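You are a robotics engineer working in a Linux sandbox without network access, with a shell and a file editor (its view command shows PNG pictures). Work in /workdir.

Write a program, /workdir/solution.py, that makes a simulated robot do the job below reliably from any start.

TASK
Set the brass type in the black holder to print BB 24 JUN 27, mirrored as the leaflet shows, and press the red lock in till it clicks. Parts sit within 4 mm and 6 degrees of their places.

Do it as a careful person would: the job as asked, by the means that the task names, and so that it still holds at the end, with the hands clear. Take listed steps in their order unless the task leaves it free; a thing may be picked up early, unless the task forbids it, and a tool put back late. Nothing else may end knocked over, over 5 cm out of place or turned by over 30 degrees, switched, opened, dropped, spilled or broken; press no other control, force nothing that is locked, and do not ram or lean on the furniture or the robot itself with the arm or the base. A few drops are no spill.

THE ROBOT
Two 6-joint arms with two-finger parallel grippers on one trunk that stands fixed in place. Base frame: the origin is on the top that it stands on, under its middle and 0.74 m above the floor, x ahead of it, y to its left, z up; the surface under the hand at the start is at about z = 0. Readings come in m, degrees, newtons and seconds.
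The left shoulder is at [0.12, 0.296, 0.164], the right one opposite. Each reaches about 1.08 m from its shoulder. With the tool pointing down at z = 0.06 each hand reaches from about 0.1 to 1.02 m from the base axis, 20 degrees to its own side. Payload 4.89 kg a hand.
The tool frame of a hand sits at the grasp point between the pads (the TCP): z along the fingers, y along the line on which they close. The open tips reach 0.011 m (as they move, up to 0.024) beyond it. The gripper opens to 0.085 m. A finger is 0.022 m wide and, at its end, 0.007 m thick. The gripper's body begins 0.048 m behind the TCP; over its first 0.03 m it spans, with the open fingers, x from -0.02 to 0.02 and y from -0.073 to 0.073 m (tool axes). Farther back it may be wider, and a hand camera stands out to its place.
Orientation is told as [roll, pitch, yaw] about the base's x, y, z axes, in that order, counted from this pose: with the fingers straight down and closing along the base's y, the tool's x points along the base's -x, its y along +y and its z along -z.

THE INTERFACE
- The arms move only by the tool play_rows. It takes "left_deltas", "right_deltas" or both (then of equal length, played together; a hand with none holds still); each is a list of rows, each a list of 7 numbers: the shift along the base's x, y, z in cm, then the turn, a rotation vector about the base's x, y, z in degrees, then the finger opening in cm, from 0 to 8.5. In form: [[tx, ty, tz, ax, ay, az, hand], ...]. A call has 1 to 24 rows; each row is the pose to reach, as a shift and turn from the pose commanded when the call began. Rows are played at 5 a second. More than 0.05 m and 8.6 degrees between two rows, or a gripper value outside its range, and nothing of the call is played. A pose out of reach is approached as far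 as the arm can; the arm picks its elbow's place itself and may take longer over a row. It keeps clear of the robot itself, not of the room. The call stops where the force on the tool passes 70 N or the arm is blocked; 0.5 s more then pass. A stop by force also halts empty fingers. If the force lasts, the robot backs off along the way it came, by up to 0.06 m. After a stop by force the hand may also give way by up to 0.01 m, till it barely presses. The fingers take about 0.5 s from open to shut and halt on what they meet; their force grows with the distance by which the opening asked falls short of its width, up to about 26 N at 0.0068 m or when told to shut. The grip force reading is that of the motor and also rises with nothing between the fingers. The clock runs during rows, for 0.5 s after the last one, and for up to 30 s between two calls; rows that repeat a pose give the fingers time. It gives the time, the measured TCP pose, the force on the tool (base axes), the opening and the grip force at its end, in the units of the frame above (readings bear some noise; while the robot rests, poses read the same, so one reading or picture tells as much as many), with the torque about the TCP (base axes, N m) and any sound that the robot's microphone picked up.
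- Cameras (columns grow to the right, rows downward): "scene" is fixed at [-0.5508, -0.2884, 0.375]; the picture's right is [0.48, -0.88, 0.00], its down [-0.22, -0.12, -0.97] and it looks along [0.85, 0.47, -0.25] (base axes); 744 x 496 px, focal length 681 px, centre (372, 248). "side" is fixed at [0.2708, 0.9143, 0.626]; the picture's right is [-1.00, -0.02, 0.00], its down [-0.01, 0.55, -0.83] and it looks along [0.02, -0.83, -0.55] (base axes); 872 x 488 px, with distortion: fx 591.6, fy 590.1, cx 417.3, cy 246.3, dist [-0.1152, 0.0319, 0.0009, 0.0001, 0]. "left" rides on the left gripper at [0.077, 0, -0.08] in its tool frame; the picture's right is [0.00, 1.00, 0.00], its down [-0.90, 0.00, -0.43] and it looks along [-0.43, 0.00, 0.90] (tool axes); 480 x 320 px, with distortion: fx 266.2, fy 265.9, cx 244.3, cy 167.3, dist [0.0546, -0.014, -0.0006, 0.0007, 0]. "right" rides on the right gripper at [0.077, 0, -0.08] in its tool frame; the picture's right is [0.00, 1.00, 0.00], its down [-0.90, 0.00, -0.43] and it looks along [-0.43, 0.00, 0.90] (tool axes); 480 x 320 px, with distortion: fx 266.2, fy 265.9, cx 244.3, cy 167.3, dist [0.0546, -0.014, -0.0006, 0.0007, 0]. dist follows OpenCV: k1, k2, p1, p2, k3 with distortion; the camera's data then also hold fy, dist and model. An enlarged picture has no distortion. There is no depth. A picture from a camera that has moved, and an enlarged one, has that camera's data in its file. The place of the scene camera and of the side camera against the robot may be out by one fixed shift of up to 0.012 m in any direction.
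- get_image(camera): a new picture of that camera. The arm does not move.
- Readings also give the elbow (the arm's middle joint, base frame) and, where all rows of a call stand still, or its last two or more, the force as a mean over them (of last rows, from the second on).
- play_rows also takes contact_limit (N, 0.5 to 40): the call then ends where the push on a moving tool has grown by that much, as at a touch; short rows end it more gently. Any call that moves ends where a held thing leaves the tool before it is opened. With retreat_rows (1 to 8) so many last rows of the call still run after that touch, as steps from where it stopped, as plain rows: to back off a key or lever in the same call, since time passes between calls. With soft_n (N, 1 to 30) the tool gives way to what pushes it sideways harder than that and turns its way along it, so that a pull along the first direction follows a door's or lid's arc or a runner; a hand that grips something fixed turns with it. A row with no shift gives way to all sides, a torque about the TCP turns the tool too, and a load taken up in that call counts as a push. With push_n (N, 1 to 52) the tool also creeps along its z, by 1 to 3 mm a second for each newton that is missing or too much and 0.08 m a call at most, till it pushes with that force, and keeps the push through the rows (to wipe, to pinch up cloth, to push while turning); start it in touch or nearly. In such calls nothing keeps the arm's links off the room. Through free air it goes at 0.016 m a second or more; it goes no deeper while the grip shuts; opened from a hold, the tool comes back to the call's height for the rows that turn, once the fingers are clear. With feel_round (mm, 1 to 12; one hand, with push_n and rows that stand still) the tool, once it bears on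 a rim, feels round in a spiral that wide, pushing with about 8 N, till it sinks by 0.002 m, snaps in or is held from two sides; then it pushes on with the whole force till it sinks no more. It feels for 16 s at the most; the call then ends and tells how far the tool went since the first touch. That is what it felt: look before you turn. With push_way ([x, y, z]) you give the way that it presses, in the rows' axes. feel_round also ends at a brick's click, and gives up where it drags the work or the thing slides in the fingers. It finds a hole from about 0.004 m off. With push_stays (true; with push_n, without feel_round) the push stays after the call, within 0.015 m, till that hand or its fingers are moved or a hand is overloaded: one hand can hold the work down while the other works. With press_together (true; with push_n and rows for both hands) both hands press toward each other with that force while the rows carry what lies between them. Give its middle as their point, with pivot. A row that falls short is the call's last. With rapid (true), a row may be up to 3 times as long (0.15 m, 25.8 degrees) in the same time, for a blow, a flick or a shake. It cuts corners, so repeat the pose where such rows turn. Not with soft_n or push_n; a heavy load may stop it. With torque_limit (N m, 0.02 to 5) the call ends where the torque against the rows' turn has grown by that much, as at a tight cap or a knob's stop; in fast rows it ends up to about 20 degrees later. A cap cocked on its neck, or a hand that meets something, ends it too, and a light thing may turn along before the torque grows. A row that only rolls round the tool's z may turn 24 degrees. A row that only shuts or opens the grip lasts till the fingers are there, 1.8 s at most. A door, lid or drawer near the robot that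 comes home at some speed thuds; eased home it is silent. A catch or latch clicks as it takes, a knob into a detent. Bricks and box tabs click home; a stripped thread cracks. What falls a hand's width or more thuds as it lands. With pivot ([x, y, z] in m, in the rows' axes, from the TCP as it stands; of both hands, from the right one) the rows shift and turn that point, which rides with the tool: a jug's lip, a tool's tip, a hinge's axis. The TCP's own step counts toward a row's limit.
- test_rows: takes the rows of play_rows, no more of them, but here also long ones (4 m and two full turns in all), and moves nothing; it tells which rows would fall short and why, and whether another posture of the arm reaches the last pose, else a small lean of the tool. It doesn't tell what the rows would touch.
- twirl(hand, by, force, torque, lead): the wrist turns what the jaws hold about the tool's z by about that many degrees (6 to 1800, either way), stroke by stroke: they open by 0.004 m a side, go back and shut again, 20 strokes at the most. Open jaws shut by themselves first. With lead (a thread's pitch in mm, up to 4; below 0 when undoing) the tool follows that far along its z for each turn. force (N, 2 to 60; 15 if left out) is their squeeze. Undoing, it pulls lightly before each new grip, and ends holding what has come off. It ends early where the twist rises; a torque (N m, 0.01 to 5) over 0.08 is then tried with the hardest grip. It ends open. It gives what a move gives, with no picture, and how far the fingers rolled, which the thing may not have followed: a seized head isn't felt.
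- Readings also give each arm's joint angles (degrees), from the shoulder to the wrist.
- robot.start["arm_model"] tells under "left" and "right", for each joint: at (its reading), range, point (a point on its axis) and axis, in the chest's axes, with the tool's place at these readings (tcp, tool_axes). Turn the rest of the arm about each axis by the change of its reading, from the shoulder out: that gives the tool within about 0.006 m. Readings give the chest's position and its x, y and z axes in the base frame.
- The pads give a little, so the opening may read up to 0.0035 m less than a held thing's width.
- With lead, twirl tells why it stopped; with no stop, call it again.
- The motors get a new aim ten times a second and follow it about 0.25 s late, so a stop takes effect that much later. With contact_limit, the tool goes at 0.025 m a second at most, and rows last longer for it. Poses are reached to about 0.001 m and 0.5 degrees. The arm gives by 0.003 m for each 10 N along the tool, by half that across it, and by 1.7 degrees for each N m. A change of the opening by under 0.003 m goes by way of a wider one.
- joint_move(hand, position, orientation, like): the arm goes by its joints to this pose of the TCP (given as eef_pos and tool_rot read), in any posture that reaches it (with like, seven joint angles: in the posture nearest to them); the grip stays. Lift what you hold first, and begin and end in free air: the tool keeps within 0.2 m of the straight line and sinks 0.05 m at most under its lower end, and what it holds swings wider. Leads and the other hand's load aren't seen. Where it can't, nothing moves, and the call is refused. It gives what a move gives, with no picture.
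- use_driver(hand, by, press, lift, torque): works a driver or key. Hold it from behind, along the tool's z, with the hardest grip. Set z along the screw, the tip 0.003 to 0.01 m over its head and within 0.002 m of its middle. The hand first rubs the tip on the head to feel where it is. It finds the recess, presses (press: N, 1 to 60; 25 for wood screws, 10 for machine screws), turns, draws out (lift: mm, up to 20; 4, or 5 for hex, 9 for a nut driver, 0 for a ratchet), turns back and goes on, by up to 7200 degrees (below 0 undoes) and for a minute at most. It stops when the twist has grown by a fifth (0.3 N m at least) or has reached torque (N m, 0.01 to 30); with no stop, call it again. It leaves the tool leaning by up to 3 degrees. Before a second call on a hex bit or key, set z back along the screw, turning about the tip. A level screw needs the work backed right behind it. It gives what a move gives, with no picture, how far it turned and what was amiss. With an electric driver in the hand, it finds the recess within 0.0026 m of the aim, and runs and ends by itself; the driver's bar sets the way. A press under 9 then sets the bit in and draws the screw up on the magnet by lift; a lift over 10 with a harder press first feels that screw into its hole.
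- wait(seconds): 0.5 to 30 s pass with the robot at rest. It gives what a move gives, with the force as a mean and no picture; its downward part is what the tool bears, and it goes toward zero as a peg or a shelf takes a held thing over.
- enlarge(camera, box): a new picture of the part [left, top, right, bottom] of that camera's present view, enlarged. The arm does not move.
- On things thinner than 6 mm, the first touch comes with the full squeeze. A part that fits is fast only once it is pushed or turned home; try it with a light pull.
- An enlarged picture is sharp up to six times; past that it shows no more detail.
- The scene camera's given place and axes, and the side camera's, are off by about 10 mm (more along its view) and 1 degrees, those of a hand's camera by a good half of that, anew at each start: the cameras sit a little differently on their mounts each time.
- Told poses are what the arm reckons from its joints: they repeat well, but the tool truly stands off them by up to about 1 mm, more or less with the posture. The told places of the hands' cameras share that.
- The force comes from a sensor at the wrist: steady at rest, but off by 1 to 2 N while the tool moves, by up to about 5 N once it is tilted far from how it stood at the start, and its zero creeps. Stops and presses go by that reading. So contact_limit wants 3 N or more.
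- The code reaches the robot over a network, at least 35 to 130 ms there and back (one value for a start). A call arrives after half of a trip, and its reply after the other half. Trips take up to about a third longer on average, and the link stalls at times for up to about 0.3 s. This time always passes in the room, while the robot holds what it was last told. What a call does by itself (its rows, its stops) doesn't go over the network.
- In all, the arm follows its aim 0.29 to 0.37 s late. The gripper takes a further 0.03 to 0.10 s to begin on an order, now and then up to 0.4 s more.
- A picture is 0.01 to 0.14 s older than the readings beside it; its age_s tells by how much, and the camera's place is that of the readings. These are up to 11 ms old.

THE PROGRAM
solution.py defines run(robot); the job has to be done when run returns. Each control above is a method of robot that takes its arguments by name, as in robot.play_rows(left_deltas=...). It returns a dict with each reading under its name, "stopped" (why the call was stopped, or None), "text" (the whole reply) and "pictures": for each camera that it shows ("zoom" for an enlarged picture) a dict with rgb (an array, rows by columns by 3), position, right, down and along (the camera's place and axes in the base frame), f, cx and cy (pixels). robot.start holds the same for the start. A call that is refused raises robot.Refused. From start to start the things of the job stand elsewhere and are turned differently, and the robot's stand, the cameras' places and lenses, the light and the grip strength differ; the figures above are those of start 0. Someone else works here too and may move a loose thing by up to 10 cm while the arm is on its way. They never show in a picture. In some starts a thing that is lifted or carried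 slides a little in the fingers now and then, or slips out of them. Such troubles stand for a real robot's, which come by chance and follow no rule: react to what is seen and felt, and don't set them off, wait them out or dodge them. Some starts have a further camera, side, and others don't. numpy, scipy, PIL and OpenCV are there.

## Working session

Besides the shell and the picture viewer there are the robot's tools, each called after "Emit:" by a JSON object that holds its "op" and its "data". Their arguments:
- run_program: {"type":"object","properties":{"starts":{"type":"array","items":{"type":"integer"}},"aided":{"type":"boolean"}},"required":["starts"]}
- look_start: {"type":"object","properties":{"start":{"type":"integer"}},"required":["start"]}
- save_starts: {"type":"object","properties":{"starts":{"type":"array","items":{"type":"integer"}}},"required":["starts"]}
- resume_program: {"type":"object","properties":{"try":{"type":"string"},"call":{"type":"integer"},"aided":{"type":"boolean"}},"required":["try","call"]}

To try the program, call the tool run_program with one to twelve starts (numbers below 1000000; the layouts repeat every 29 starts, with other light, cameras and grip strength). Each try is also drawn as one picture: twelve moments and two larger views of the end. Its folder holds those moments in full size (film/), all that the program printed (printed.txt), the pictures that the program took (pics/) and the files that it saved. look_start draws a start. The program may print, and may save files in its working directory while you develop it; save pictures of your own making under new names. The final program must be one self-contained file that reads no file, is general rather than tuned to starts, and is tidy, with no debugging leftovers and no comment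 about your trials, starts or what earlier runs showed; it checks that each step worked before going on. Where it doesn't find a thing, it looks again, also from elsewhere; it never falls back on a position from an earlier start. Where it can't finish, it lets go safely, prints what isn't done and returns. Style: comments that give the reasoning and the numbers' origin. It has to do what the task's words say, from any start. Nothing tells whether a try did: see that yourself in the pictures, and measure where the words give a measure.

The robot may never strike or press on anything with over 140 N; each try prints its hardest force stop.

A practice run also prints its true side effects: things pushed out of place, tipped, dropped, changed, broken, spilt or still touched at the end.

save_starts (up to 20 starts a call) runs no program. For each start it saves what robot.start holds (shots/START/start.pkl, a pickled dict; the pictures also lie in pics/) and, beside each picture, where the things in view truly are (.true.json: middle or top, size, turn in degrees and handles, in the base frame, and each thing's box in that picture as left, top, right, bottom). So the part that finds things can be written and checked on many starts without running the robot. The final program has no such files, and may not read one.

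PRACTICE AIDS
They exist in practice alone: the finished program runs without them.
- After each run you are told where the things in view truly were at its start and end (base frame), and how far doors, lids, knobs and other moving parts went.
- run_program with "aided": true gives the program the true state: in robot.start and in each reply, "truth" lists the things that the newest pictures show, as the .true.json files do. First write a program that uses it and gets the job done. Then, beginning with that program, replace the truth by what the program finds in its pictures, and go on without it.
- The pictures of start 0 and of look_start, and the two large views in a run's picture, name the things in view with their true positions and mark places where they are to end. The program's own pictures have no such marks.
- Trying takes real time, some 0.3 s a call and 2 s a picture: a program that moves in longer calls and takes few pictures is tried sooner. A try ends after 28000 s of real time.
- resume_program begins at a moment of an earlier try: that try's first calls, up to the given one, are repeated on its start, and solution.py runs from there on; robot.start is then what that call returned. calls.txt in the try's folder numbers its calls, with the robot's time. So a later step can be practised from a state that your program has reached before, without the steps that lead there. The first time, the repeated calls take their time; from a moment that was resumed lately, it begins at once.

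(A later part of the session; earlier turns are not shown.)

```bash
cd /workdir && sed -n 1,420p solution.py
```

```text
"""Set the date coder's brass type to print BB 24 JUN 27 and press the red lock home.

The hand cameras do all the seeing. Each is first calibrated on the holder, which is
screwed to the table. Every part is then read by its raised glyph, gripped across its
28 mm, measured again in the fingers together with the pocket, and lowered in by touch.
Lengths are in metres and angles in radians unless a comment says otherwise; a pose is
a 4 x 4 matrix in the base frame.
"""
import re
from dataclasses import dataclass
from functools import lru_cache, partial
from itertools import pairwise, product

import cv2
import numpy as np
from scipy import ndimage
from scipy.optimize import least_squares, minimize
from scipy.spatial.transform import Rotation

MM = 0.001
DEG = np.pi / 180

# ---------------------------------------------------------------------------------------
# The things of the job. Their sizes were measured in enlarged hand-camera pictures.
# ---------------------------------------------------------------------------------------

# Part frame: origin in the middle, x along the line of print, y to the top of the
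# letters, z out of the printing face.
LOCK = "lock"
WIDTH = {"2": 16, "3": 16, "4": 16, "5": 16, "7": 16, "BB": 30,
         "JAN": 44, "JUN": 44, "JUL": 44, LOCK: 20}
SIZE = {kind: np.array([width, 28, 34 if kind == LOCK else 26]) * MM
        for kind, width in WIDTH.items()}
SLUGS = [kind for kind in WIDTH if kind != LOCK]

# Steps 2 to 8 of the leaflet: from the holder's plain end to its red marks.
ROW = ["7", "2", "JUN", "4", "2", "BB", LOCK]

# Holder frame: origin on the table under the pocket's middle, x towards the red marks,
# y away from the label. A part stands right when its frame is parallel to this one.
POCKET = np.array([81.3, 14.75]) * MM    # half length, half width
BLOCK = np.array([92.7, 22.2]) * MM     # half sizes of the black block
PLATE = np.array([[-114, -49], [114, 39]]) * MM
LABEL = np.array([[-75, -45], [75, -30.9]]) * MM
MARKS = [np.array([[62.5, y - 2.42], [78.8, y + 2.42]]) * MM for y in (-18.6, 18.6)]
SCREWS = np.array(list(product((-104, 104), (-39, 29), [10.15]))) * MM
PLATE_TOP, FLOOR, RIM, MARK_TOP = 8 * MM, 16 * MM, 26 * MM, 27 * MM
TRAY_FLOOR = 5 * MM

# The leaflet leans back at 60 degrees on a flat foot. Its frame: origin in the middle of
# the line where the sheet's plane meets the table, x along the print, y to the back.
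LEAFLET_SLOPE = 60 * DEG
LEAFLET = np.array([420, 198, 265]) * MM

STROKE, RELIEF = 2.4 * MM, 1.9 * MM   # width and height of a glyph's strokes
LEGIBLE = np.sin(27 * DEG)            # from lower down, the strokes' flanks run together
BEVEL = 0.2 * MM                      # rounded corners make a body look this much smaller
WEDGE = 3 * MM, 6 * MM                # the lock's foot is chamfered this far in and up


def prism(profile, half_depth):
    """The corners of a profile in x and z, anticlockwise, at both its ends in y."""
    return np.array([[(x, y, z) for x, z in profile] for y in (-half_depth, half_depth)])


def body(kind):
    """The prism that has a part's colour: all of it but a slug's black strokes."""
    x, y, z = SIZE[kind] / 2 - BEVEL
    if kind == LOCK:
        right = [(x - WEDGE[0], -z), (x, WEDGE[1] - z), (x, z)]
    else:
        right = [(x, -z - BEVEL), (x, z + BEVEL - RELIEF)]
    return prism(right + [(-x, z) for x, z in reversed(right)], y)


def arc(x, y, rx, ry, start, end):
    """Points on an elliptic arc, from start to end degrees."""
    angles = np.linspace(start, end, 9) * DEG
    return list(zip(x + rx * np.cos(angles), y + ry * np.sin(angles)))


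# The middle lines of the strokes, mirrored as they stand on the slugs. The spare
# slugs are listed too, so that each is read as what it is and not as its nearest likeness.
LETTER_PITCH, FONT_UNIT = 13.7, 0.98 * MM
FONT = {
    "2": [arc(0, 5.3, 4.3, 4.35, 6, 200) + [(4.3, -9.65), (-4.3, -9.65)]],
    "3": [arc(0.1, 5.1, 3.85, 4.55, 20, 270), arc(0.1, -4.55, 4.35, 5.1, 90, 340)],
    "4": [[(-2.65, -9.65), (-2.65, 9.65), (4.25, -4.3), (-4.9, -4.3)]],
    "5": [[(-3.65, 9.65), (3.25, 9.65), (3.65, 0.9)] + arc(0.1, -3.6, 4.35, 6.0, 87, 336)],
    "7": [[(4.3, 9.65), (-4.3, 9.65), (1.75, -9.65)]],
    "A": [[(-4.35, -9.65), (0, 9.65), (4.35, -9.65)], [(-3, -3.9), (3, -3.9)]],
    "B": [[(4.4, 0.55)] + arc(0.6, 5.1, 4.2, 4.55, 270, 90) + [(4.4, 9.65), (4.4, -9.65)]
          + arc(0.5, -4.55, 4.7, 5.1, 270, 90)],
    "J": [[(-3.75, 9.65)] + arc(0.35, -4.9, 4.1, 4.75, 180, 355)],
    "L": [[(4.3, 9.65), (4.3, -9.65), (-4.35, -9.65)]],
    "N": [[(-4.35, 9.65), (-4.35, -9.65), (4.35, 9.65), (4.35, -9.65)]],
    "U": [[(-4.35, 9.65)] + arc(0, -4.9, 4.35, 4.75, 180, 360) + [(4.35, 9.65)]],
}


# ---------------------------------------------------------------------------------------
# Poses
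# ---------------------------------------------------------------------------------------

def pose_of(position=(0, 0, 0), turn=(0, 0, 0)):
    """The pose with this position and rotation vector."""
    pose = np.eye(4)
    pose[:3, :3] = Rotation.from_rotvec(turn).as_matrix()
    pose[:3, 3] = position
    return pose


def level(x, y, z, yaw):
    return pose_of((x, y, z), (0, 0, yaw))


def nudged(pose, step):
    """The pose shifted by step[:3] and turned by step[3:], both in its own axes."""
    return pose @ pose_of(step[:3], step[3:6])


def raised(pose, height):
    return pose_of((0, 0, height)) @ pose


def apply(pose, points):
    return np.asarray(points) @ pose[:3, :3].T + pose[:3, 3]


def inverse(pose):
    return np.linalg.inv(pose)


def turn_of(pose):
    return Rotation.from_matrix(pose[:3, :3]).as_rotvec()


def step_of(pose):
    """A pose as the six numbers that nudged() takes."""
    return np.r_[pose[:3, 3], turn_of(pose)]


def yaw_of(pose):
    return np.arctan2(pose[1, 0], pose[0, 0])


def wrap(angle):
    return (angle + np.pi) % (2 * np.pi) - np.pi


def between(a, b):
    """How far two poses are from each other, and the angle between them."""
    off = inverse(a) @ b
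    return np.linalg.norm(off[:3, 3]), np.linalg.norm(turn_of(off))


# The turns that bring each face of a part down, the upright one first.
FACES = [pose_of(turn=np.array(turn) * DEG) for turn in
         [(0, 0, 0), (90, 0, 0), (0, 90, 0), (-90, 0, 0), (0, -90, 0), (180, 0, 0)]]


def resting_face(pose):
    return max(FACES, key=lambda face: face[2, :3] @ pose[2, :3])


def resting_yaw(pose):
    """The yaw of a part on whichever face it lies."""
    return yaw_of(pose @ inverse(resting_face(pose)))


def corners(size):
    return np.array(list(product((-0.5, 0.5), repeat=3))) * size


def outline(box, z):
    """The corners of a level rectangle, anticlockwise."""
    (x0, y0), (x1, y1) = box
    return np.array([(x0, y0, z), (x1, y0, z), (x1, y1, z), (x0, y1, z)])


def box_distance(points, pose, size):
    """How far the points are from a box; below zero inside it."""
    beyond = np.abs(apply(inverse(pose), points)) - np.asarray(size) / 2
    return (np.linalg.norm(np.maximum(beyond, 0), axis=-1)
            + np.minimum(beyond.max(axis=-1), 0))


def tip_reach(opening):
    """How far the fingertips stand beyond the TCP, found by touching the table with them."""
    return np.interp(opening, [0.028, 0.038, 0.050, 0.085], [0.0237, 0.0227, 0.0207, 0.011])


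def finger_sections(opening, padding=0.0):
    """For each finger, the corners of its cross sections from tip to palm, in tool axes."""
    inner, tip = opening / 2 / MM, tip_reach(opening) / MM
    # Half width, inner y, outer y and z in mm, as the side camera shows the gripper.
    sections = [(11, inner, inner + 8, tip + padding / MM), (12, inner, inner + 14, tip - 14),
                (13.5, inner, inner + 19, tip - 32), (19.5, inner - 3, inner + 40, tip - 44),
                (20, 5, 73, -48), (20, 5, 73, -78)]
    pad = padding / MM
    return np.array([[[(x * (half + pad), side * y, z) for x in (-1, 1) for y in (near, far + pad)]
                      for half, near, far, z in sections] for side in (-1, 1)]) * MM


# ---------------------------------------------------------------------------------------
# Pictures and edge fitting
# ---------------------------------------------------------------------------------------

def camera_pose(picture):
    axes = np.stack([picture["right"], picture["down"], picture["along"]], axis=1)
    return pose_of(picture["position"], Rotation.from_matrix(axes).as_rotvec())


def paint(image, pixels, value=1):
    """Fill the convex hull of these pixel positions, to a sixteenth of a pixel."""
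    fine = np.clip(np.asarray(pixels) * 16, -1e6, 1e6).round().astype(np.int32)
    cv2.fillConvexPoly(image, cv2.convexHull(fine), value, shift=4)
    return image


class Camera:
    """A hand camera: its told mount on the tool, and what calibration adds to that."""

    def __init__(self, picture, tool):
        self.mount = inverse(tool) @ camera_pose(picture)
        self.f, self.centre = picture["f"], np.array([picture["cx"], picture["cy"]])
        self.size = np.array(picture["rgb"].shape[1::-1])
        self.error = np.zeros(6)
        self.balance = np.ones(3)

    def learn_colour_cast(self, rgb):
        """The brighter half of a wide view is nearly all bare table, which is grey."""
        light = rgb.mean(axis=2)
        table = np.median(rgb[(light >= np.median(light)) & (light < 245)], axis=0)
        if np.isfinite(table).all():
            self.balance = table.mean() / np.maximum(table, 1)


class View:
    """An enlarged, and so undistorted, picture from a hand camera."""

    def __init__(self, picture, camera, opening):
        self.rgb = picture["rgb"]
        self.f = picture["f"]
        self.centre = np.array([picture["cx"], picture["cy"]]) - 0.5
        self.camera, self.opening = camera, opening
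        self.told = camera_pose(picture)
        self.tool = self.told @ inverse(camera.mount)

    @property
    def eye(self):
        return nudged(self.told, self.camera.error)

    @property
    def colour(self):
        return (self.rgb * self.camera.balance).astype(np.float32)

    def project(self, points, eye=None):
        seen = apply(inverse(self.eye if eye is None else eye), points)
        return seen[..., :2] / np.maximum(seen[..., 2:], 0.01) * self.f + self.centre

    def ground(self, pixels, z):
        """Where the rays through these pixels meet the level z."""
        eye, flat = self.eye, (np.asarray(pixels, float) - self.centre) / self.f
        rays = flat @ eye[:3, :2].T + eye[:3, 2]
        return eye[:3, 3] + rays * (z - eye[2, 3]) / np.minimum(rays[..., 2:], -0.05)

    @property
    def light(self):
        """Brightness without blue, in which brass stands out best from its black strokes."""
        return self.colour[..., :2].mean(axis=2)

    def pixel_size(self, points):
        return np.linalg.norm(points - self.eye[:3, 3], axis=-1) / self.f

    def sight(self, point):
        """The direction from a point to the camera."""
        way = self.eye[:3, 3] - point
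        return way / np.linalg.norm(way)

    def facing(self, pose):
        """The sine of the angle at which the camera looks onto a part's top."""
        return self.sight(pose[:3, 3]) @ pose[:3, 2]

    def blank(self):
        return np.zeros(self.rgb.shape[:2], np.uint8)

    def silhouette(self, pose, size):
        return paint(self.blank(), self.project(apply(pose, corners(size))))

    def fingers(self):
        """The pixels that the camera's own fingers and their links may cover."""
        mask = self.blank()
        for finger in finger_sections(self.opening, 1.5 * MM):
            for pair in pairwise(finger):
                paint(mask, self.project(apply(self.tool, np.vstack(pair))))
        return mask

    def shows(self, points):
        """Whether all these points lie in the picture and clear of the fingers."""
        cols, rows = self.project(points).round().astype(int).T
        inside = (cols >= 0) & (rows >= 0) & (cols < self.rgb.shape[1]) & (rows < self.rgb.shape[0])
        return bool(inside.all() and not self.fingers()[rows, cols].any())

    def flatten(self, image, pose, half, step):
        """The image as it lies on a pose's x-y plane: x runs with the columns, y with the rows."""
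        cols, rows = np.round(np.asarray(half) / step).astype(int)
        to_plane = [[step, 0, -cols * step], [0, step, -rows * step], [0, 0, 0], [0, 0, 1]]
        lens = [[self.f, 0, self.centre[0]], [0, self.f, self.centre[1]], [0, 0, 1]]
        warp = lens @ (inverse(self.eye) @ pose)[:3] @ to_plane
        return cv2.warpPerspective(image, warp, (2 * cols + 1, 2 * rows + 1),
                                   flags=cv2.INTER_LINEAR | cv2.WARP_INVERSE_MAP)


def grid(half, step):
    """The x and y of each pixel of a flattened image."""
    counts = np.round(np.asarray(half) / step).astype(int)
    return np.stack(np.meshgrid(*[np.arange(-n, n + 1) * step for n in counts]), axis=-1)


# How a model edge shows: as a mix of red, green and blue that grows outwards across it.
# With ANY, it shows as a change of colour in whatever direction.
DARK, RED, BRASS, ANY = (0.5, 0.5, 0.0), (-1.0, 0.5, 0.5), (0.25, -1.0, 0.75), (0.0, 0.0, 0.0)


def edge(start, end, inner, mix, spacing):
    """Samples along a straight edge, as rows of point, direction, inner point and mix."""
    length = np.linalg.norm(end - start)
    shares = np.linspace(0.12, 0.88, max(3, int(length / spacing)))
    return np.array([[*(start + share * (end - start)), *(end - start) / length, *inner, *mix]
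                     for share in shares])


def prism_edges(ends, eye, contour_mix, crease_mix, spacing):
    """The edges of a prism that show from eye. Blunt creases don't."""
    sides = np.roll(ends[0], -1, axis=0) - ends[0]
    normals = np.cross([0, 1, 0], sides) / np.linalg.norm(sides, axis=1, keepdims=True)
    facing = np.sum((eye - ends[0]) * normals, axis=1) > 0
    caps = eye[1] < ends[0, 0, 1], eye[1] > ends[1, 0, 1]
    edges = []
    for i in range(len(sides)):
        edges += [(end[i - 1], end[i], facing[i - 1], cap) for end, cap in zip(ends, caps)]
        if facing[i - 1] != facing[i] or normals[i - 1] @ normals[i] < 0.7:
            edges.append((*ends[:, i], facing[i - 1], facing[i]))
    return np.vstack([edge(start, end, ends.mean(axis=(0, 1)), mix, spacing)
                      for start, end, *faces in edges
                      if (mix := (None, contour_mix, crease_mix)[sum(faces)])])


def block_edges(eye):
    """The holder's black block against its grey plate."""
    profile = outline([(-BLOCK[0], PLATE_TOP), (BLOCK[0], RIM)], 0)[:, :2]
    return prism_edges(prism(profile, BLOCK[1]), eye, DARK, None, 3 * MM)


def holder_edges(eye):
    """The block, the red marks, the label and the screws' sockets."""
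    found = [block_edges(eye)]
    for box, z, mix, spacing in [(MARKS[0], MARK_TOP, RED, MM), (MARKS[1], MARK_TOP, RED, MM),
                                 (LABEL, PLATE_TOP, ANY, 4 * MM)]:
        ring = outline(box, z)
        found += [edge(ring[i - 1], ring[i], ring.mean(axis=0), mix, spacing) for i in range(4)]
    for screw, angle in product(SCREWS, np.arange(12) * 30 * DEG):
        out = np.array([np.cos(angle), np.sin(angle), 0])
        found.append([*(screw + 1.7 * MM * out), -out[1], out[0], 0, *screw, *DARK])
    return np.vstack(found)


@lru_cache(None)
def draw_glyphs(kind, step, margin=0.0):
    """A slug's face, less a margin: 1 on the strokes, 0 on brass."""
    points = grid(SIZE[kind][:2] / 2 - margin, step)
    nearest = np.full(points.shape[:2], np.inf)
    for index, letter in enumerate(kind):
        shift = ((len(kind) - 1) / 2 - index) * LETTER_PITCH
        for stroke in FONT[letter]:
            line = (np.array(stroke) + [shift, 0]) * FONT_UNIT
            for a, b in zip(line, line[1:]):
                share = np.clip((points - a) @ (b - a) / ((b - a) @ (b - a)), 0, 1)
                gap = np.linalg.norm(points - a - share[..., None] * (b - a), axis=-1)
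                nearest = np.minimum(nearest, gap)
    return np.clip((STROKE / 2 - nearest) / step + 0.5, 0, 1).astype(np.float32)


@lru_cache(None)
def glyph_contour(kind):
    """Points about 1 mm apart round the strokes, and the outward normals there."""
    step = 0.1 * MM
    face = ndimage.gaussian_filter(draw_glyphs(kind, step), 1.5)
    rings = cv2.findContours((face > 0.5).astype(np.uint8), cv2.RETR_LIST,
                             cv2.CHAIN_APPROX_NONE)[0]
    pixels = np.vstack([ring[::9, 0] for ring in rings])
    at = tuple(pixels.T[::-1])
    slope = np.stack([g[at] for g in np.gradient(face)[::-1]], axis=1)
    steepness = np.linalg.norm(slope, axis=1, keepdims=True)
    normals = -slope / steepness
    exact = pixels + normals * (face[at][:, None] - 0.5) / steepness
    return (exact - (np.array(face.shape[::-1]) - 1) / 2) * step, normals


def glyph_edges(kind, eye):
    """A stroke's flank is black too, so on the eye's side the edge lies at its foot."""
    points, normals = glyph_contour(kind)
    facing = np.sum((eye[:2] - points) * normals, axis=1) > 0
    z, flat = SIZE[kind][2] / 2 - RELIEF * facing, np.zeros(len(points))
    return np.column_stack([points, z, -normals[:, 1], normals[:, 0], flat,
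                            points - normals * MM, z, np.tile(DARK, (len(points), 1))])


def part_edges(kind, eye):
    if kind == LOCK:
        return prism_edges(body(kind), eye, RED, ANY, MM)
    edges = prism_edges(body(kind), eye, BRASS, ANY, MM)
    if eye[2] > LEGIBLE * np.linalg.norm(eye):
        return np.vstack([edges, glyph_edges(kind, eye)])
    # At a lower angle the strokes hide each other, and the face's contour behind them.
    top = body(kind)[..., 2].max()
    return edges[(eye[2] < top) | (edges[:, 2] < top - 0.1 * MM) | ~edges[:, 9:].any(axis=1)]
```

```bash
cd /workdir && sed -n 420,860p solution.py
```

```text
class Matches:
    """Where a model's edges really lie in a view, sought within reach of a guessed pose."""

    def __init__(self, view, pose, model, reach, hidden):
        edges = model(apply(inverse(pose), view.eye[:3, 3]))
        at, ahead, inner = (view.project(apply(pose, points)) for points in
                            (edges[:, :3], edges[:, :3] + MM * edges[:, 3:6], edges[:, 6:9]))
        along = (ahead - at) / np.linalg.norm(ahead - at, axis=1, keepdims=True)
        across = along[:, ::-1] * [1, -1]
        across *= np.where(np.sum((at - inner) * across, axis=1) < 0, -1, 1)[:, None]
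        scale = view.pixel_size(apply(pose, edges[:, :3]))
        span = max(2.0, reach / np.median(scale))

        # Colour profiles across each edge, in half pixels, each the mean of three lines.
        steps = np.arange(-int(2 * span) - 6, int(2 * span) + 7) / 2
        lines = (at[:, None] + steps[:, None] * across[:, None]).astype(np.float32)
        colour = view.colour
        profiles = np.mean([cv2.remap(colour, lines + (shift * along[:, None]).astype(np.float32),
                                      None, cv2.INTER_LINEAR) for shift in (-1, 0, 1)], axis=0)
        slopes = 2 * ndimage.gaussian_filter1d(profiles, 2.0, axis=1, order=1)
        mix = edges[:, None, 9:]
        strength = np.where(mix.any(axis=2), np.sum(slopes * mix, axis=2),
                            np.linalg.norm(slopes, axis=2) / np.sqrt(3))

        # The strongest step wins, with a lean to the nearer one.
        peaks = (strength >= np.roll(strength, 1, 1)) & (strength >= np.roll(strength, -1, 1))
        favour = np.where(np.abs(steps) <= span, 1 - 0.5 * (steps / span) ** 2, 0)
        best = np.clip(np.argmax(strength * peaks * favour, axis=1), 1, len(steps) - 2)
        before, top, after = (strength[np.arange(len(best)), best + i] for i in (-1, 0, 1))
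        fraction = 0.25 * (before - after) / np.minimum(before - 2 * top + after, -1e-6)
        offset = steps[best] + np.clip(fraction, -0.25, 0.25)

        shown = cv2.remap(1 - hidden, lines[:, [len(steps) // 2]], None, cv2.INTER_NEAREST) > 0
        inside = np.all((lines[:, [0, -1]] > 1) & (lines[:, [0, -1]] < view.camera.size - 2),
                        axis=(1, 2))
        visible = inside & shown[:, 0]
        good = visible & (top > 1.5) & (np.abs(steps[best]) <= span)   # 1.5: above the grain
        self.view, self.sought = view, int(visible.sum())
        self.points, self.across, self.scale = edges[good, :3], across[good], scale[good]
        self.found = (at + offset[:, None] * across)[good]

    def misfit(self, pose, eye=None):
        """For each edge sample, how far the model at this pose lies from it."""
        miss = self.view.project(apply(pose, self.points), eye) - self.found
        return np.sum(miss * self.across, axis=1) * self.scale

    def agreement(self, pose):
        """The share of the edges in sight that fit to within 0.3 mm or one pixel."""
        fits = np.abs(self.misfit(pose)) < np.maximum(0.3 * MM, self.scale)
        return fits.sum() / max(self.sought, 20)


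def solve(misfit, spread, tolerance, start=None):
    """The step that fits best, where each of its numbers is expected within its spread.

    Edges that miss by much more than the tolerance count less and less (Cauchy weights),
    since shadows, glints and other things also make edges.
    """
    spread = np.asarray(spread, float)
    units = np.zeros(len(spread)) if start is None else start / spread
    for _ in range(6):
        miss = misfit(units * spread)
        slopes = np.stack([(misfit((units + 0.01 * axis) * spread) - miss) / 0.01
                           for axis in np.eye(len(spread))], axis=1)
        weights = 1 / (tolerance ** 2 + miss ** 2) / 4   # neighbouring samples err alike
        units -= np.linalg.solve(slopes.T @ (slopes * weights[:, None]) + np.eye(len(spread)),
                                 slopes.T @ (miss * weights) + units)
    return units * spread


def fit(view, guess, model, spread, reaches, hidden):
    """Refine a pose on its edges. Gives the pose and the share of edges that agree."""
    step = np.zeros(6)
    for reach in reaches:
        matches = Matches(view, nudged(guess, step), model, reach, hidden)
        step = solve(lambda s: matches.misfit(nudged(guess, s)), spread, reach / 5, step)
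    pose = nudged(guess, step)
    return pose, matches.agreement(pose)


# ---------------------------------------------------------------------------------------
# Finding the things
# ---------------------------------------------------------------------------------------

@dataclass(eq=False)
class Part:
    kind: str
    pose: np.ndarray


def sketch(half, step, patches):
    """A template of rectangles, each given as middle x, y, width, height in mm and value."""
    points = grid(half, step) / MM
    template = np.zeros(points.shape[:2], np.float32)
    for x, y, width, height, value in patches:
        template[np.all(np.abs(points - [x, y]) <= [width / 2, height / 2], axis=2)] = value
    return cv2.GaussianBlur(template, (0, 0), 0.8)


def best_match(view, image, frames, reach, step, templates, allowed):
    """Slide each template over each frame's plane, with its middle on allowed pixels.

    Gives the best normalised correlation, that template's name and its pose.
    """
    best = (0.0, None, None)
    span = np.full(2, round(reach / step))
    for frame in frames:
        gate = view.flatten(allowed, frame, span * step, step)
        for name, template in templates.items():
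            half = span + np.array(template.shape[::-1]) // 2
            patch = view.flatten(image, frame, half * step, step)
            scores = cv2.matchTemplate(patch, template, cv2.TM_CCOEFF_NORMED)
            _, score, _, at = cv2.minMaxLoc(scores * gate)
            if score > best[0]:
                shift = (at - span) * step
                best = (score, name, frame @ pose_of((*shift, 0)))
    return best


def find_holder(view, near=None):
    """The empty holder's pose as this view shows it, or None."""
    step, height = 2 * MM, (RIM + PLATE_TOP) / 2
    # The block's length seems to vary: its end walls show, and the camera may be 15 mm off.
    templates = {scale: sketch((0.116, 0.038), step, [(0, 0, *2 * BLOCK / MM * [scale, 1], -1)])
                 for scale in (0.94, 1, 1.05, 1.1)}
    if near is None:
        middle, reach = view.ground(view.camera.size * [0.5, 0.35], height), 0.3
        frames = [level(*middle, yaw) for yaw in np.arange(0, 180, 5) * DEG]
    else:
        frames, reach = [level(*near[:2, 3], height, yaw_of(near))], 0.04
    # In logarithms a brown tray is not taken for black. What is off the picture counts as grey.
    light = np.log(view.light + 20)
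    score, _, found = best_match(view, light - np.median(light), frames, reach, step, templates,
                                 1 - view.fingers())
    if score < 0.6:
        return None
    spread = [0.015, 0.015, 0.015, 0.02, 0.02, 0.05]
    guesses = [pose_of(view.sight(found[:3, 3]) * nearer) @ raised(found, -height)
               for nearer in np.array([-16, -8, 0, 8, 16]) * MM]
    block, _ = max((fit(view, guess, block_edges, spread, [6 * MM, 4 * MM, 2 * MM], view.fingers())
                    for guess in guesses), key=lambda result: result[1])
    # The block is the same both ways round; the wrong way, only 0.6 of the edges fit.
    fits = [fit(view, block @ level(0, 0, 0, turn), holder_edges, spread,
                [2 * MM, 1.5 * MM, MM], view.fingers()) for turn in (0, np.pi)]
    pose, agreement = max(fits, key=lambda result: result[1])
    whole = view.shows(apply(pose, outline([-BLOCK, BLOCK], RIM)))
    return pose if whole and agreement > (0.6 if near is None else 0.8) else None


def calibrate(views, sightings):
    """Find the camera's error on its mount: the one with which all sightings are of one holder.

    Gives that error, the holder's pose and how far the worst sighting lies from it.
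    """
    first = level(*sightings[0][:2, 3], 0, yaw_of(sightings[0]))
    # Twice the told errors of a mount; the holder lies flat on the table.
    spread = np.array([0.012] * 3 + [1.2 * DEG] * 3 + [0.02, 0.02, 0.5 * MM, 0.001, 0.001, 0.05])
    # The arm stands up to 1 mm off its told pose, and a view tells yaw better than tilt.
    scatter = np.array([0.5 * MM] * 3 + [0.4 * DEG, 0.4 * DEG, 0.1 * DEG])

    def misses(step):
        return np.array([step_of(inverse(nudged(first, step[6:])) @ nudged(view.told, step[:6])
                                 @ inverse(view.eye) @ pose)
                         for view, pose in zip(views, sightings)])

    best = least_squares(lambda units: np.r_[np.ravel(misses(units * spread) / scatter), units],
                         np.zeros(12), loss="soft_l1").x * spread
    holder = nudged(first, best[6:])
    worst = np.linalg.norm(misses(best)[:, :3], axis=1).max()
    return best[:6], level(*holder[:2, 3], 0, yaw_of(holder)), worst


def leaflet_print(step):
    """How dark the leaflet's numbers and drawings are, in mm from the sheet's middle."""
    patches = [(-35, 140, 330, 20, 0.4),                                      # the title
               (-160, 58, 68, 24, 1), (80, -74, 68, 24, 1), (160, -80, 72, 28, 1)]   # holders
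    for number in range(8):
        x, y = number % 5 * 80 - 160, 133 * (number < 5) - 150
        patches.append((x - 32, y + 132, 13, 22, 1))                          # the step's number
        if number:
            patches += [(x, y + 48, 78, 40, 0.6), (x, y + 72, 16, 26, 1.2),   # its drawing
                        (x + 25, y + 132, 15, 22, 1.2)]                       # its part
    return sketch((0.21, 0.15), step, patches)


def find_leaflet(views):
    """The leaflet's pose: the plane on which the views look most like its print. Or None."""
    step = 4 * MM

    def detail(image, size):
        return cv2.GaussianBlur(image, (0, 0), size / 6) - cv2.GaussianBlur(image, (0, 0), size)

    template = detail(leaflet_print(step), 4)
    # Brass, red and black are all dark in blue.
    images = [np.clip(detail(-np.log(view.colour[..., 2] + 20), 9), -0.5, 0.5)
              * (1 - cv2.dilate(view.fingers(), np.ones((15, 15)))) for view in views]

    def sheet(x, y, yaw, half_width):
        plane = level(x, y, 0, yaw) @ pose_of(turn=(LEAFLET_SLOPE, 0, 0)) @ pose_of((0, 0.15, 0))
        return sum(view.flatten(image, plane, (half_width, 0.15), step)
                   for view, image in zip(views, images))

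    def likeness(place, half_width=0.21, method=cv2.TM_CCOEFF_NORMED):
        return cv2.matchTemplate(sheet(*place, half_width), template, method)[0]

    # It faces the robot, to within 40 degrees; the sideways shift comes out of the matching.
    places = list(product(np.arange(0.3, 0.7, 0.008), [0], np.arange(-130, -49, 4) * DEG))
    scores = np.array([likeness(place, 0.65, cv2.TM_CCORR) for place in places])
    index, column = np.unravel_index(scores.argmax(), scores.shape)
    x, y, yaw = places[index]
    shift = (column - scores.shape[1] // 2) * step
    rough = np.array([x + shift * np.cos(yaw), y + shift * np.sin(yaw), yaw])
    simplex = np.vstack([rough, rough + np.diag([0.004, 0.004, 0.03])])
    best = minimize(lambda place: -likeness(place)[0], rough, method="Nelder-Mead",
                    options={"initial_simplex": simplex, "xatol": 0.0005})
    return level(*best.x[:2], 0, best.x[2]) if -best.fun > 0.45 else None


def tint(view, kind):
    """A mask of what has this part's colour. The brown trays lie between red and brass in hue."""
    red, green, blue = cv2.GaussianBlur(view.colour, (0, 0), 0.8).transpose(2, 0, 1)
    yellow, ruddy = green - blue, red - green
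    if kind == LOCK:   # its sides mirror the table, and pale to a fifth of their redness
        mask = (ruddy > 0.15 * red + 5) & (yellow < 0.28 * ruddy)
    else:
        mask = (yellow > 0.11 * green + 6) & (yellow > 1.3 * ruddy) & (red > 0.9 * green)
    return mask.astype(np.uint8)


def bare_table(view):
    """A mask of what is light and grey."""
    light, colour = view.light, view.colour
    grey = np.abs(colour[..., 0] - colour[..., 2]) < 0.15 * light
    return (grey & (light > 0.5 * np.percentile(light, 75))).astype(np.uint8)


def widened(view, mask, margin):
    """The mask grown by about this much on the table."""
    pixels = margin * view.f / view.eye[2, 3]
    return (cv2.distanceTransform(1 - mask, cv2.DIST_L2, 3) <= max(pixels, 1)).astype(np.uint8)


def blobs(view, mask, least=100 * MM ** 2):
    """The mask's patches, largest first: each as its outline on the table and its own mask.

    The least area is under a quarter of the smallest face of a part.
    """
    rings = cv2.findContours(widened(view, mask, MM), cv2.RETR_EXTERNAL, cv2.CHAIN_APPROX_SIMPLE)[0]
    found = []
    for ring in sorted(rings, key=cv2.contourArea, reverse=True):
        blob = paint(view.blank(), ring[:, 0])
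        points = view.ground(cv2.convexHull(ring)[:, 0], 0.02)
        if np.count_nonzero(blob & mask) * view.pixel_size(points).mean() ** 2 >= least:
            found.append((points, blob))
    return found


GLYPH_LEVEL = pose_of((0, 0, 13 * MM - RELIEF / 2))   # in a slug: halfway up its strokes


def match_glyph(view, kinds, poses, reach, allowed):
    """The slug that fits best when slid about from these poses: its score, kind and pose."""
    step = 0.6 * MM
    templates = {kind: -cv2.GaussianBlur(draw_glyphs(kind, step, MM), (0, 0), 1) for kind in kinds}
    image = cv2.GaussianBlur(view.light, (0, 0), 0.4 * step / view.pixel_size(poses[0][:3, 3]))
    image = np.log(image + 10)   # evens out the hand's shadow
    frames = [pose @ GLYPH_LEVEL for pose in poses]
    score, kind, frame = best_match(view, image, frames, reach, step, templates, allowed)
    return score, kind, kind and frame @ inverse(GLYPH_LEVEL)


def ribs(view, pose):
    """How much the lock's top repeats itself, as its four ribs do at 6 mm: 1 at the most."""
    step = 0.1 * MM
    top = view.flatten(np.log(view.colour[..., 0] + 10), pose @ pose_of((0, 0, SIZE[LOCK][2] / 2)),
                       (6 * MM, 12 * MM), step)
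    profile = ndimage.gaussian_laplace(np.median(top, axis=1), 2.5)   # brings out thin lines
    periods = profile[:-1].reshape(4, -1)[:, 8:-8]
    periods -= periods.mean(axis=1, keepdims=True)
    periods /= np.linalg.norm(periods, axis=1, keepdims=True) + 1e-9
    return (periods @ periods.T)[np.triu_indices(4, 1)].mean()


def fit_part(view, kind, guess, spread, hidden, bench):
    """Refine a part's pose. Gives it and the share of its edges in sight that agree."""
    def model(eye):
        edges = part_edges(kind, eye)
        in_sight = bench.in_sight(view, guess, edges[:, :3])
        return edges[in_sight] if in_sight.any() else edges

    return fit(view, guess, model, spread, [2 * MM, 1.4 * MM, 0.8 * MM, 0.6 * MM], hidden)


def lying(pose):
    """The spread of a part that lies still: it may shift, but turn only about the vertical."""
    return np.r_[[4 * MM] * 3, 0.3 * DEG + 5 * DEG * pose[2, :3] ** 2]


def fit_outlines(sightings, kind, starts, tilt, bench):
    """Fit a part's body to its patches of colour, from each of these poses.

    A sighting is a view, the patch in it and its hidden pixels. Body and patch are compared
    by how far they reach in 24 directions. Gives misses and poses, the best first.
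    """
    directions = np.array([(np.cos(a), np.sin(a)) for a in np.arange(0, 360, 15) * DEG]).T
    shape = np.vstack(body(kind))
    views, patches, hidden = zip(*sightings)
    eyes = [view.eye for view in views]
    scales = np.array([[view.pixel_size(starts[0][:3, 3])] for view in views])
    extents = [(np.argwhere(patch)[:, ::-1] @ directions).max(axis=0) for patch in patches]

    def pixels(pose):
        return np.array([view.project(apply(pose, shape), eye) for view, eye in zip(views, eyes)])

    def shown(pose):
        """For each view and direction, whether the corner that reaches farthest is in sight."""
        flags = []
        for view, mask, at in zip(views, hidden, pixels(pose).astype(np.float32)):
            clear = cv2.remap(1 - mask, at[None], None, cv2.INTER_NEAREST)[0] > 0
            flags.append((clear & bench.in_sight(view, pose, shape))[np.argmax(at @ directions, 0)])
        return np.array(flags)

    def misfit(start, strict, step):
        """The body may reach past the colour where it is hidden; the colour never past the body."""
        miss = ((pixels(nudged(start, step)) @ directions).max(axis=1) - extents) * scales
        return np.where(strict | (miss < 0), miss, 0.1 * miss).ravel()

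    fits = []
    for start in starts:
        up, step, strict = start[2, :3] ** 2, None, True
        spread = np.r_[0.02 * (1 - up) + (3 * MM + 0.05 * tilt) * up, tilt + 30 * DEG * up]
        for tolerance in (5 * MM, 1.5 * MM, 0.6 * MM):
            step = solve(partial(misfit, start, strict), spread, tolerance, step)
            strict = shown(nudged(start, step))
        miss = misfit(start, strict, step)
        fits.append((np.abs(np.minimum(miss, 2 * MM)).mean(), nudged(start, step)))
    return sorted(fits, key=lambda result: result[0])


def patch_at(view, kind, spot, hidden):
    """The mask of the patch of this part's colour that lies at the spot, or None."""
    mask = tint(view, kind) & (1 - hidden)
    mask = cv2.morphologyEx(mask, cv2.MORPH_OPEN, np.ones((3, 3), np.uint8))   # without glints
    near = [(np.linalg.norm((points.mean(axis=0) - spot)[:2]), blob & mask)
            for points, blob in blobs(view, mask)]
    distance, patch = min(near, key=lambda item: item[0], default=(np.inf, None))
    return patch if distance < 0.04 else None


def find_slugs(view, hidden, bench):
    """The upright slugs in an enlarged view."""
    found, mask = [], tint(view, SLUGS[0]) & (1 - hidden)
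    while patches := blobs(view, mask):
        points, explained = patches[0]
        middle, reach = points.mean(axis=0), min(np.ptp(points, axis=0).max() / 2 + 0.01, 0.06)
        height = bench.floor(middle) + SIZE[SLUGS[0]][2] / 2
        poses = [level(*middle[:2], height, yaw) for yaw in np.arange(0, 360, 6) * DEG]
        score, kind, pose = match_glyph(view, SLUGS, poses, reach,
                                        widened(view, explained, 4 * MM) & (1 - hidden))
        if score > 0.72:   # the right glyph scores about 0.9, the likest wrong one up to 0.7
            pose, agreement = fit_part(view, kind, pose, lying(pose), hidden, bench)
            cover = widened(view, view.silhouette(pose, SIZE[kind]), 2 * MM)
            if agreement > 0.45 and (cover & explained & mask).any():
                found.append(Part(kind, pose))
                explained = cover
        mask &= 1 - explained
    return found


def find_lock(view, spot, hidden, bench):
    """A list with the lock, if it stands upright at the spot."""
    patch = patch_at(view, LOCK, spot, hidden)
    if patch is None:
        return []
    height = bench.floor(spot) + SIZE[LOCK][2] / 2
    middle = view.ground(np.argwhere(patch).mean(axis=0)[::-1], height)
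    starts = [level(*middle, yaw) for yaw in np.arange(0, 180, 30) * DEG]
    miss, pose = fit_outlines([(view, patch, hidden)], LOCK, starts, 0.3 * DEG, bench)[0]
    pose, agreement = fit_part(view, LOCK, pose, lying(pose), hidden, bench)
    upright = miss < 1.5 * MM and agreement > 0.5 and ribs(view, pose) > 0.5
    return [Part(LOCK, pose)] if upright else []


def face_up(views, kind, poses):
    """Of these poses, the one at which the glyph shows; else the one that hides it best."""
    scores = [max((match_glyph(view, [kind], [pose], 2 * MM, 1 - view.blank())[0]
                   for view in views if view.facing(pose) > LEGIBLE), default=0) for pose in poses]
    if max(scores) > 0.55:
        return poses[np.argmax(scores)]
    return min(poses, key=lambda pose: max(view.facing(pose) for view in views))


def find_fallen(views, hidden, kind, spot, bench):
    """A part that lies at the spot on any face, or leans, from views all round it.

    Gives by how much its outline misses and the part; or None.
    """
    sightings = [(view, patch, mask) for view, mask in zip(views, hidden)
                 if (patch := patch_at(view, kind, spot, mask)) is not None]
    if len(sightings) < 2:
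        return None
    starts = [level(*spot, yaw) @ face for face in FACES[:3] for yaw in np.arange(0, 180, 45) * DEG]
    fits = fit_outlines(sightings, kind, starts, 20 * DEG, bench)
    # But for the lock's wedge, the outline is the same after a half turn about any axis.
    middle = pose_of((0, 0, 0 if kind == LOCK else -RELIEF / 2))
    flips = [middle @ pose_of(turn=turn) @ inverse(middle) for turn in np.pi * np.eye(4, 3)]
    poses = [pose @ flip for miss, pose in fits if miss < fits[0][0] + 0.3 * MM for flip in flips]
    if kind == LOCK:
        fits = fit_outlines(sightings, kind, poses, 20 * DEG, bench)
    least, pose = fits[0]
    if least > 1.2 * MM:
        return None
    if kind != LOCK:
        pose = face_up(views, kind, poses)
    # What seems to lean by under 6 degrees lies flat.
    flat = level(*pose[:3, 3], resting_yaw(pose)) @ resting_face(pose)
    return least, Part(kind, flat if between(flat, pose)[1] < 6 * DEG else pose)


def slide_onto_colour(view, kind, guess, reach):
    """The guess, shifted on its level to where it covers most of its colour; and that share."""
    span = int(reach / view.pixel_size(guess[:3, 3]))
    shape = paint(view.blank(), view.project(apply(guess, np.vstack(body(kind)))))
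    # A face that mirrors the light shows white. That counts too, but is not enough by itself.
    colour = np.pad(np.maximum(tint(view, kind), 0.55 * (view.rgb[..., 0] >= 250)), span)
    covered = cv2.matchTemplate(np.float32(colour), np.float32(shape), cv2.TM_CCORR)
    # Where black strokes leave the place open, the least shift wins.
    shift = np.linalg.norm(grid((1, 1), 1 / span), axis=2)
    _, most, _, at = cv2.minMaxLoc(covered / max(shape.sum(), 1) - 0.06 * shift)
    middle = view.ground(view.project(guess[:3, 3]) + at - span, guess[2, 3])
    return pose_of(middle - guess[:3, 3]) @ guess, most


def refind(view, kind, guess, spread, reach, bench):
    """A part's pose near the guess, or None where the view doesn't show it there."""
    if kind != LOCK and view.facing(guess) > LEGIBLE:
        poses = [guess @ level(0, 0, rise * spread[2], turn * spread[5])
                 for rise, turn in [(0, 0), (0, -1), (0, 1), (-1.3, 0), (1.3, 0)]]
        score, found, pose = match_glyph(view, SLUGS, poses, reach, 1 - view.blank())
    else:
```

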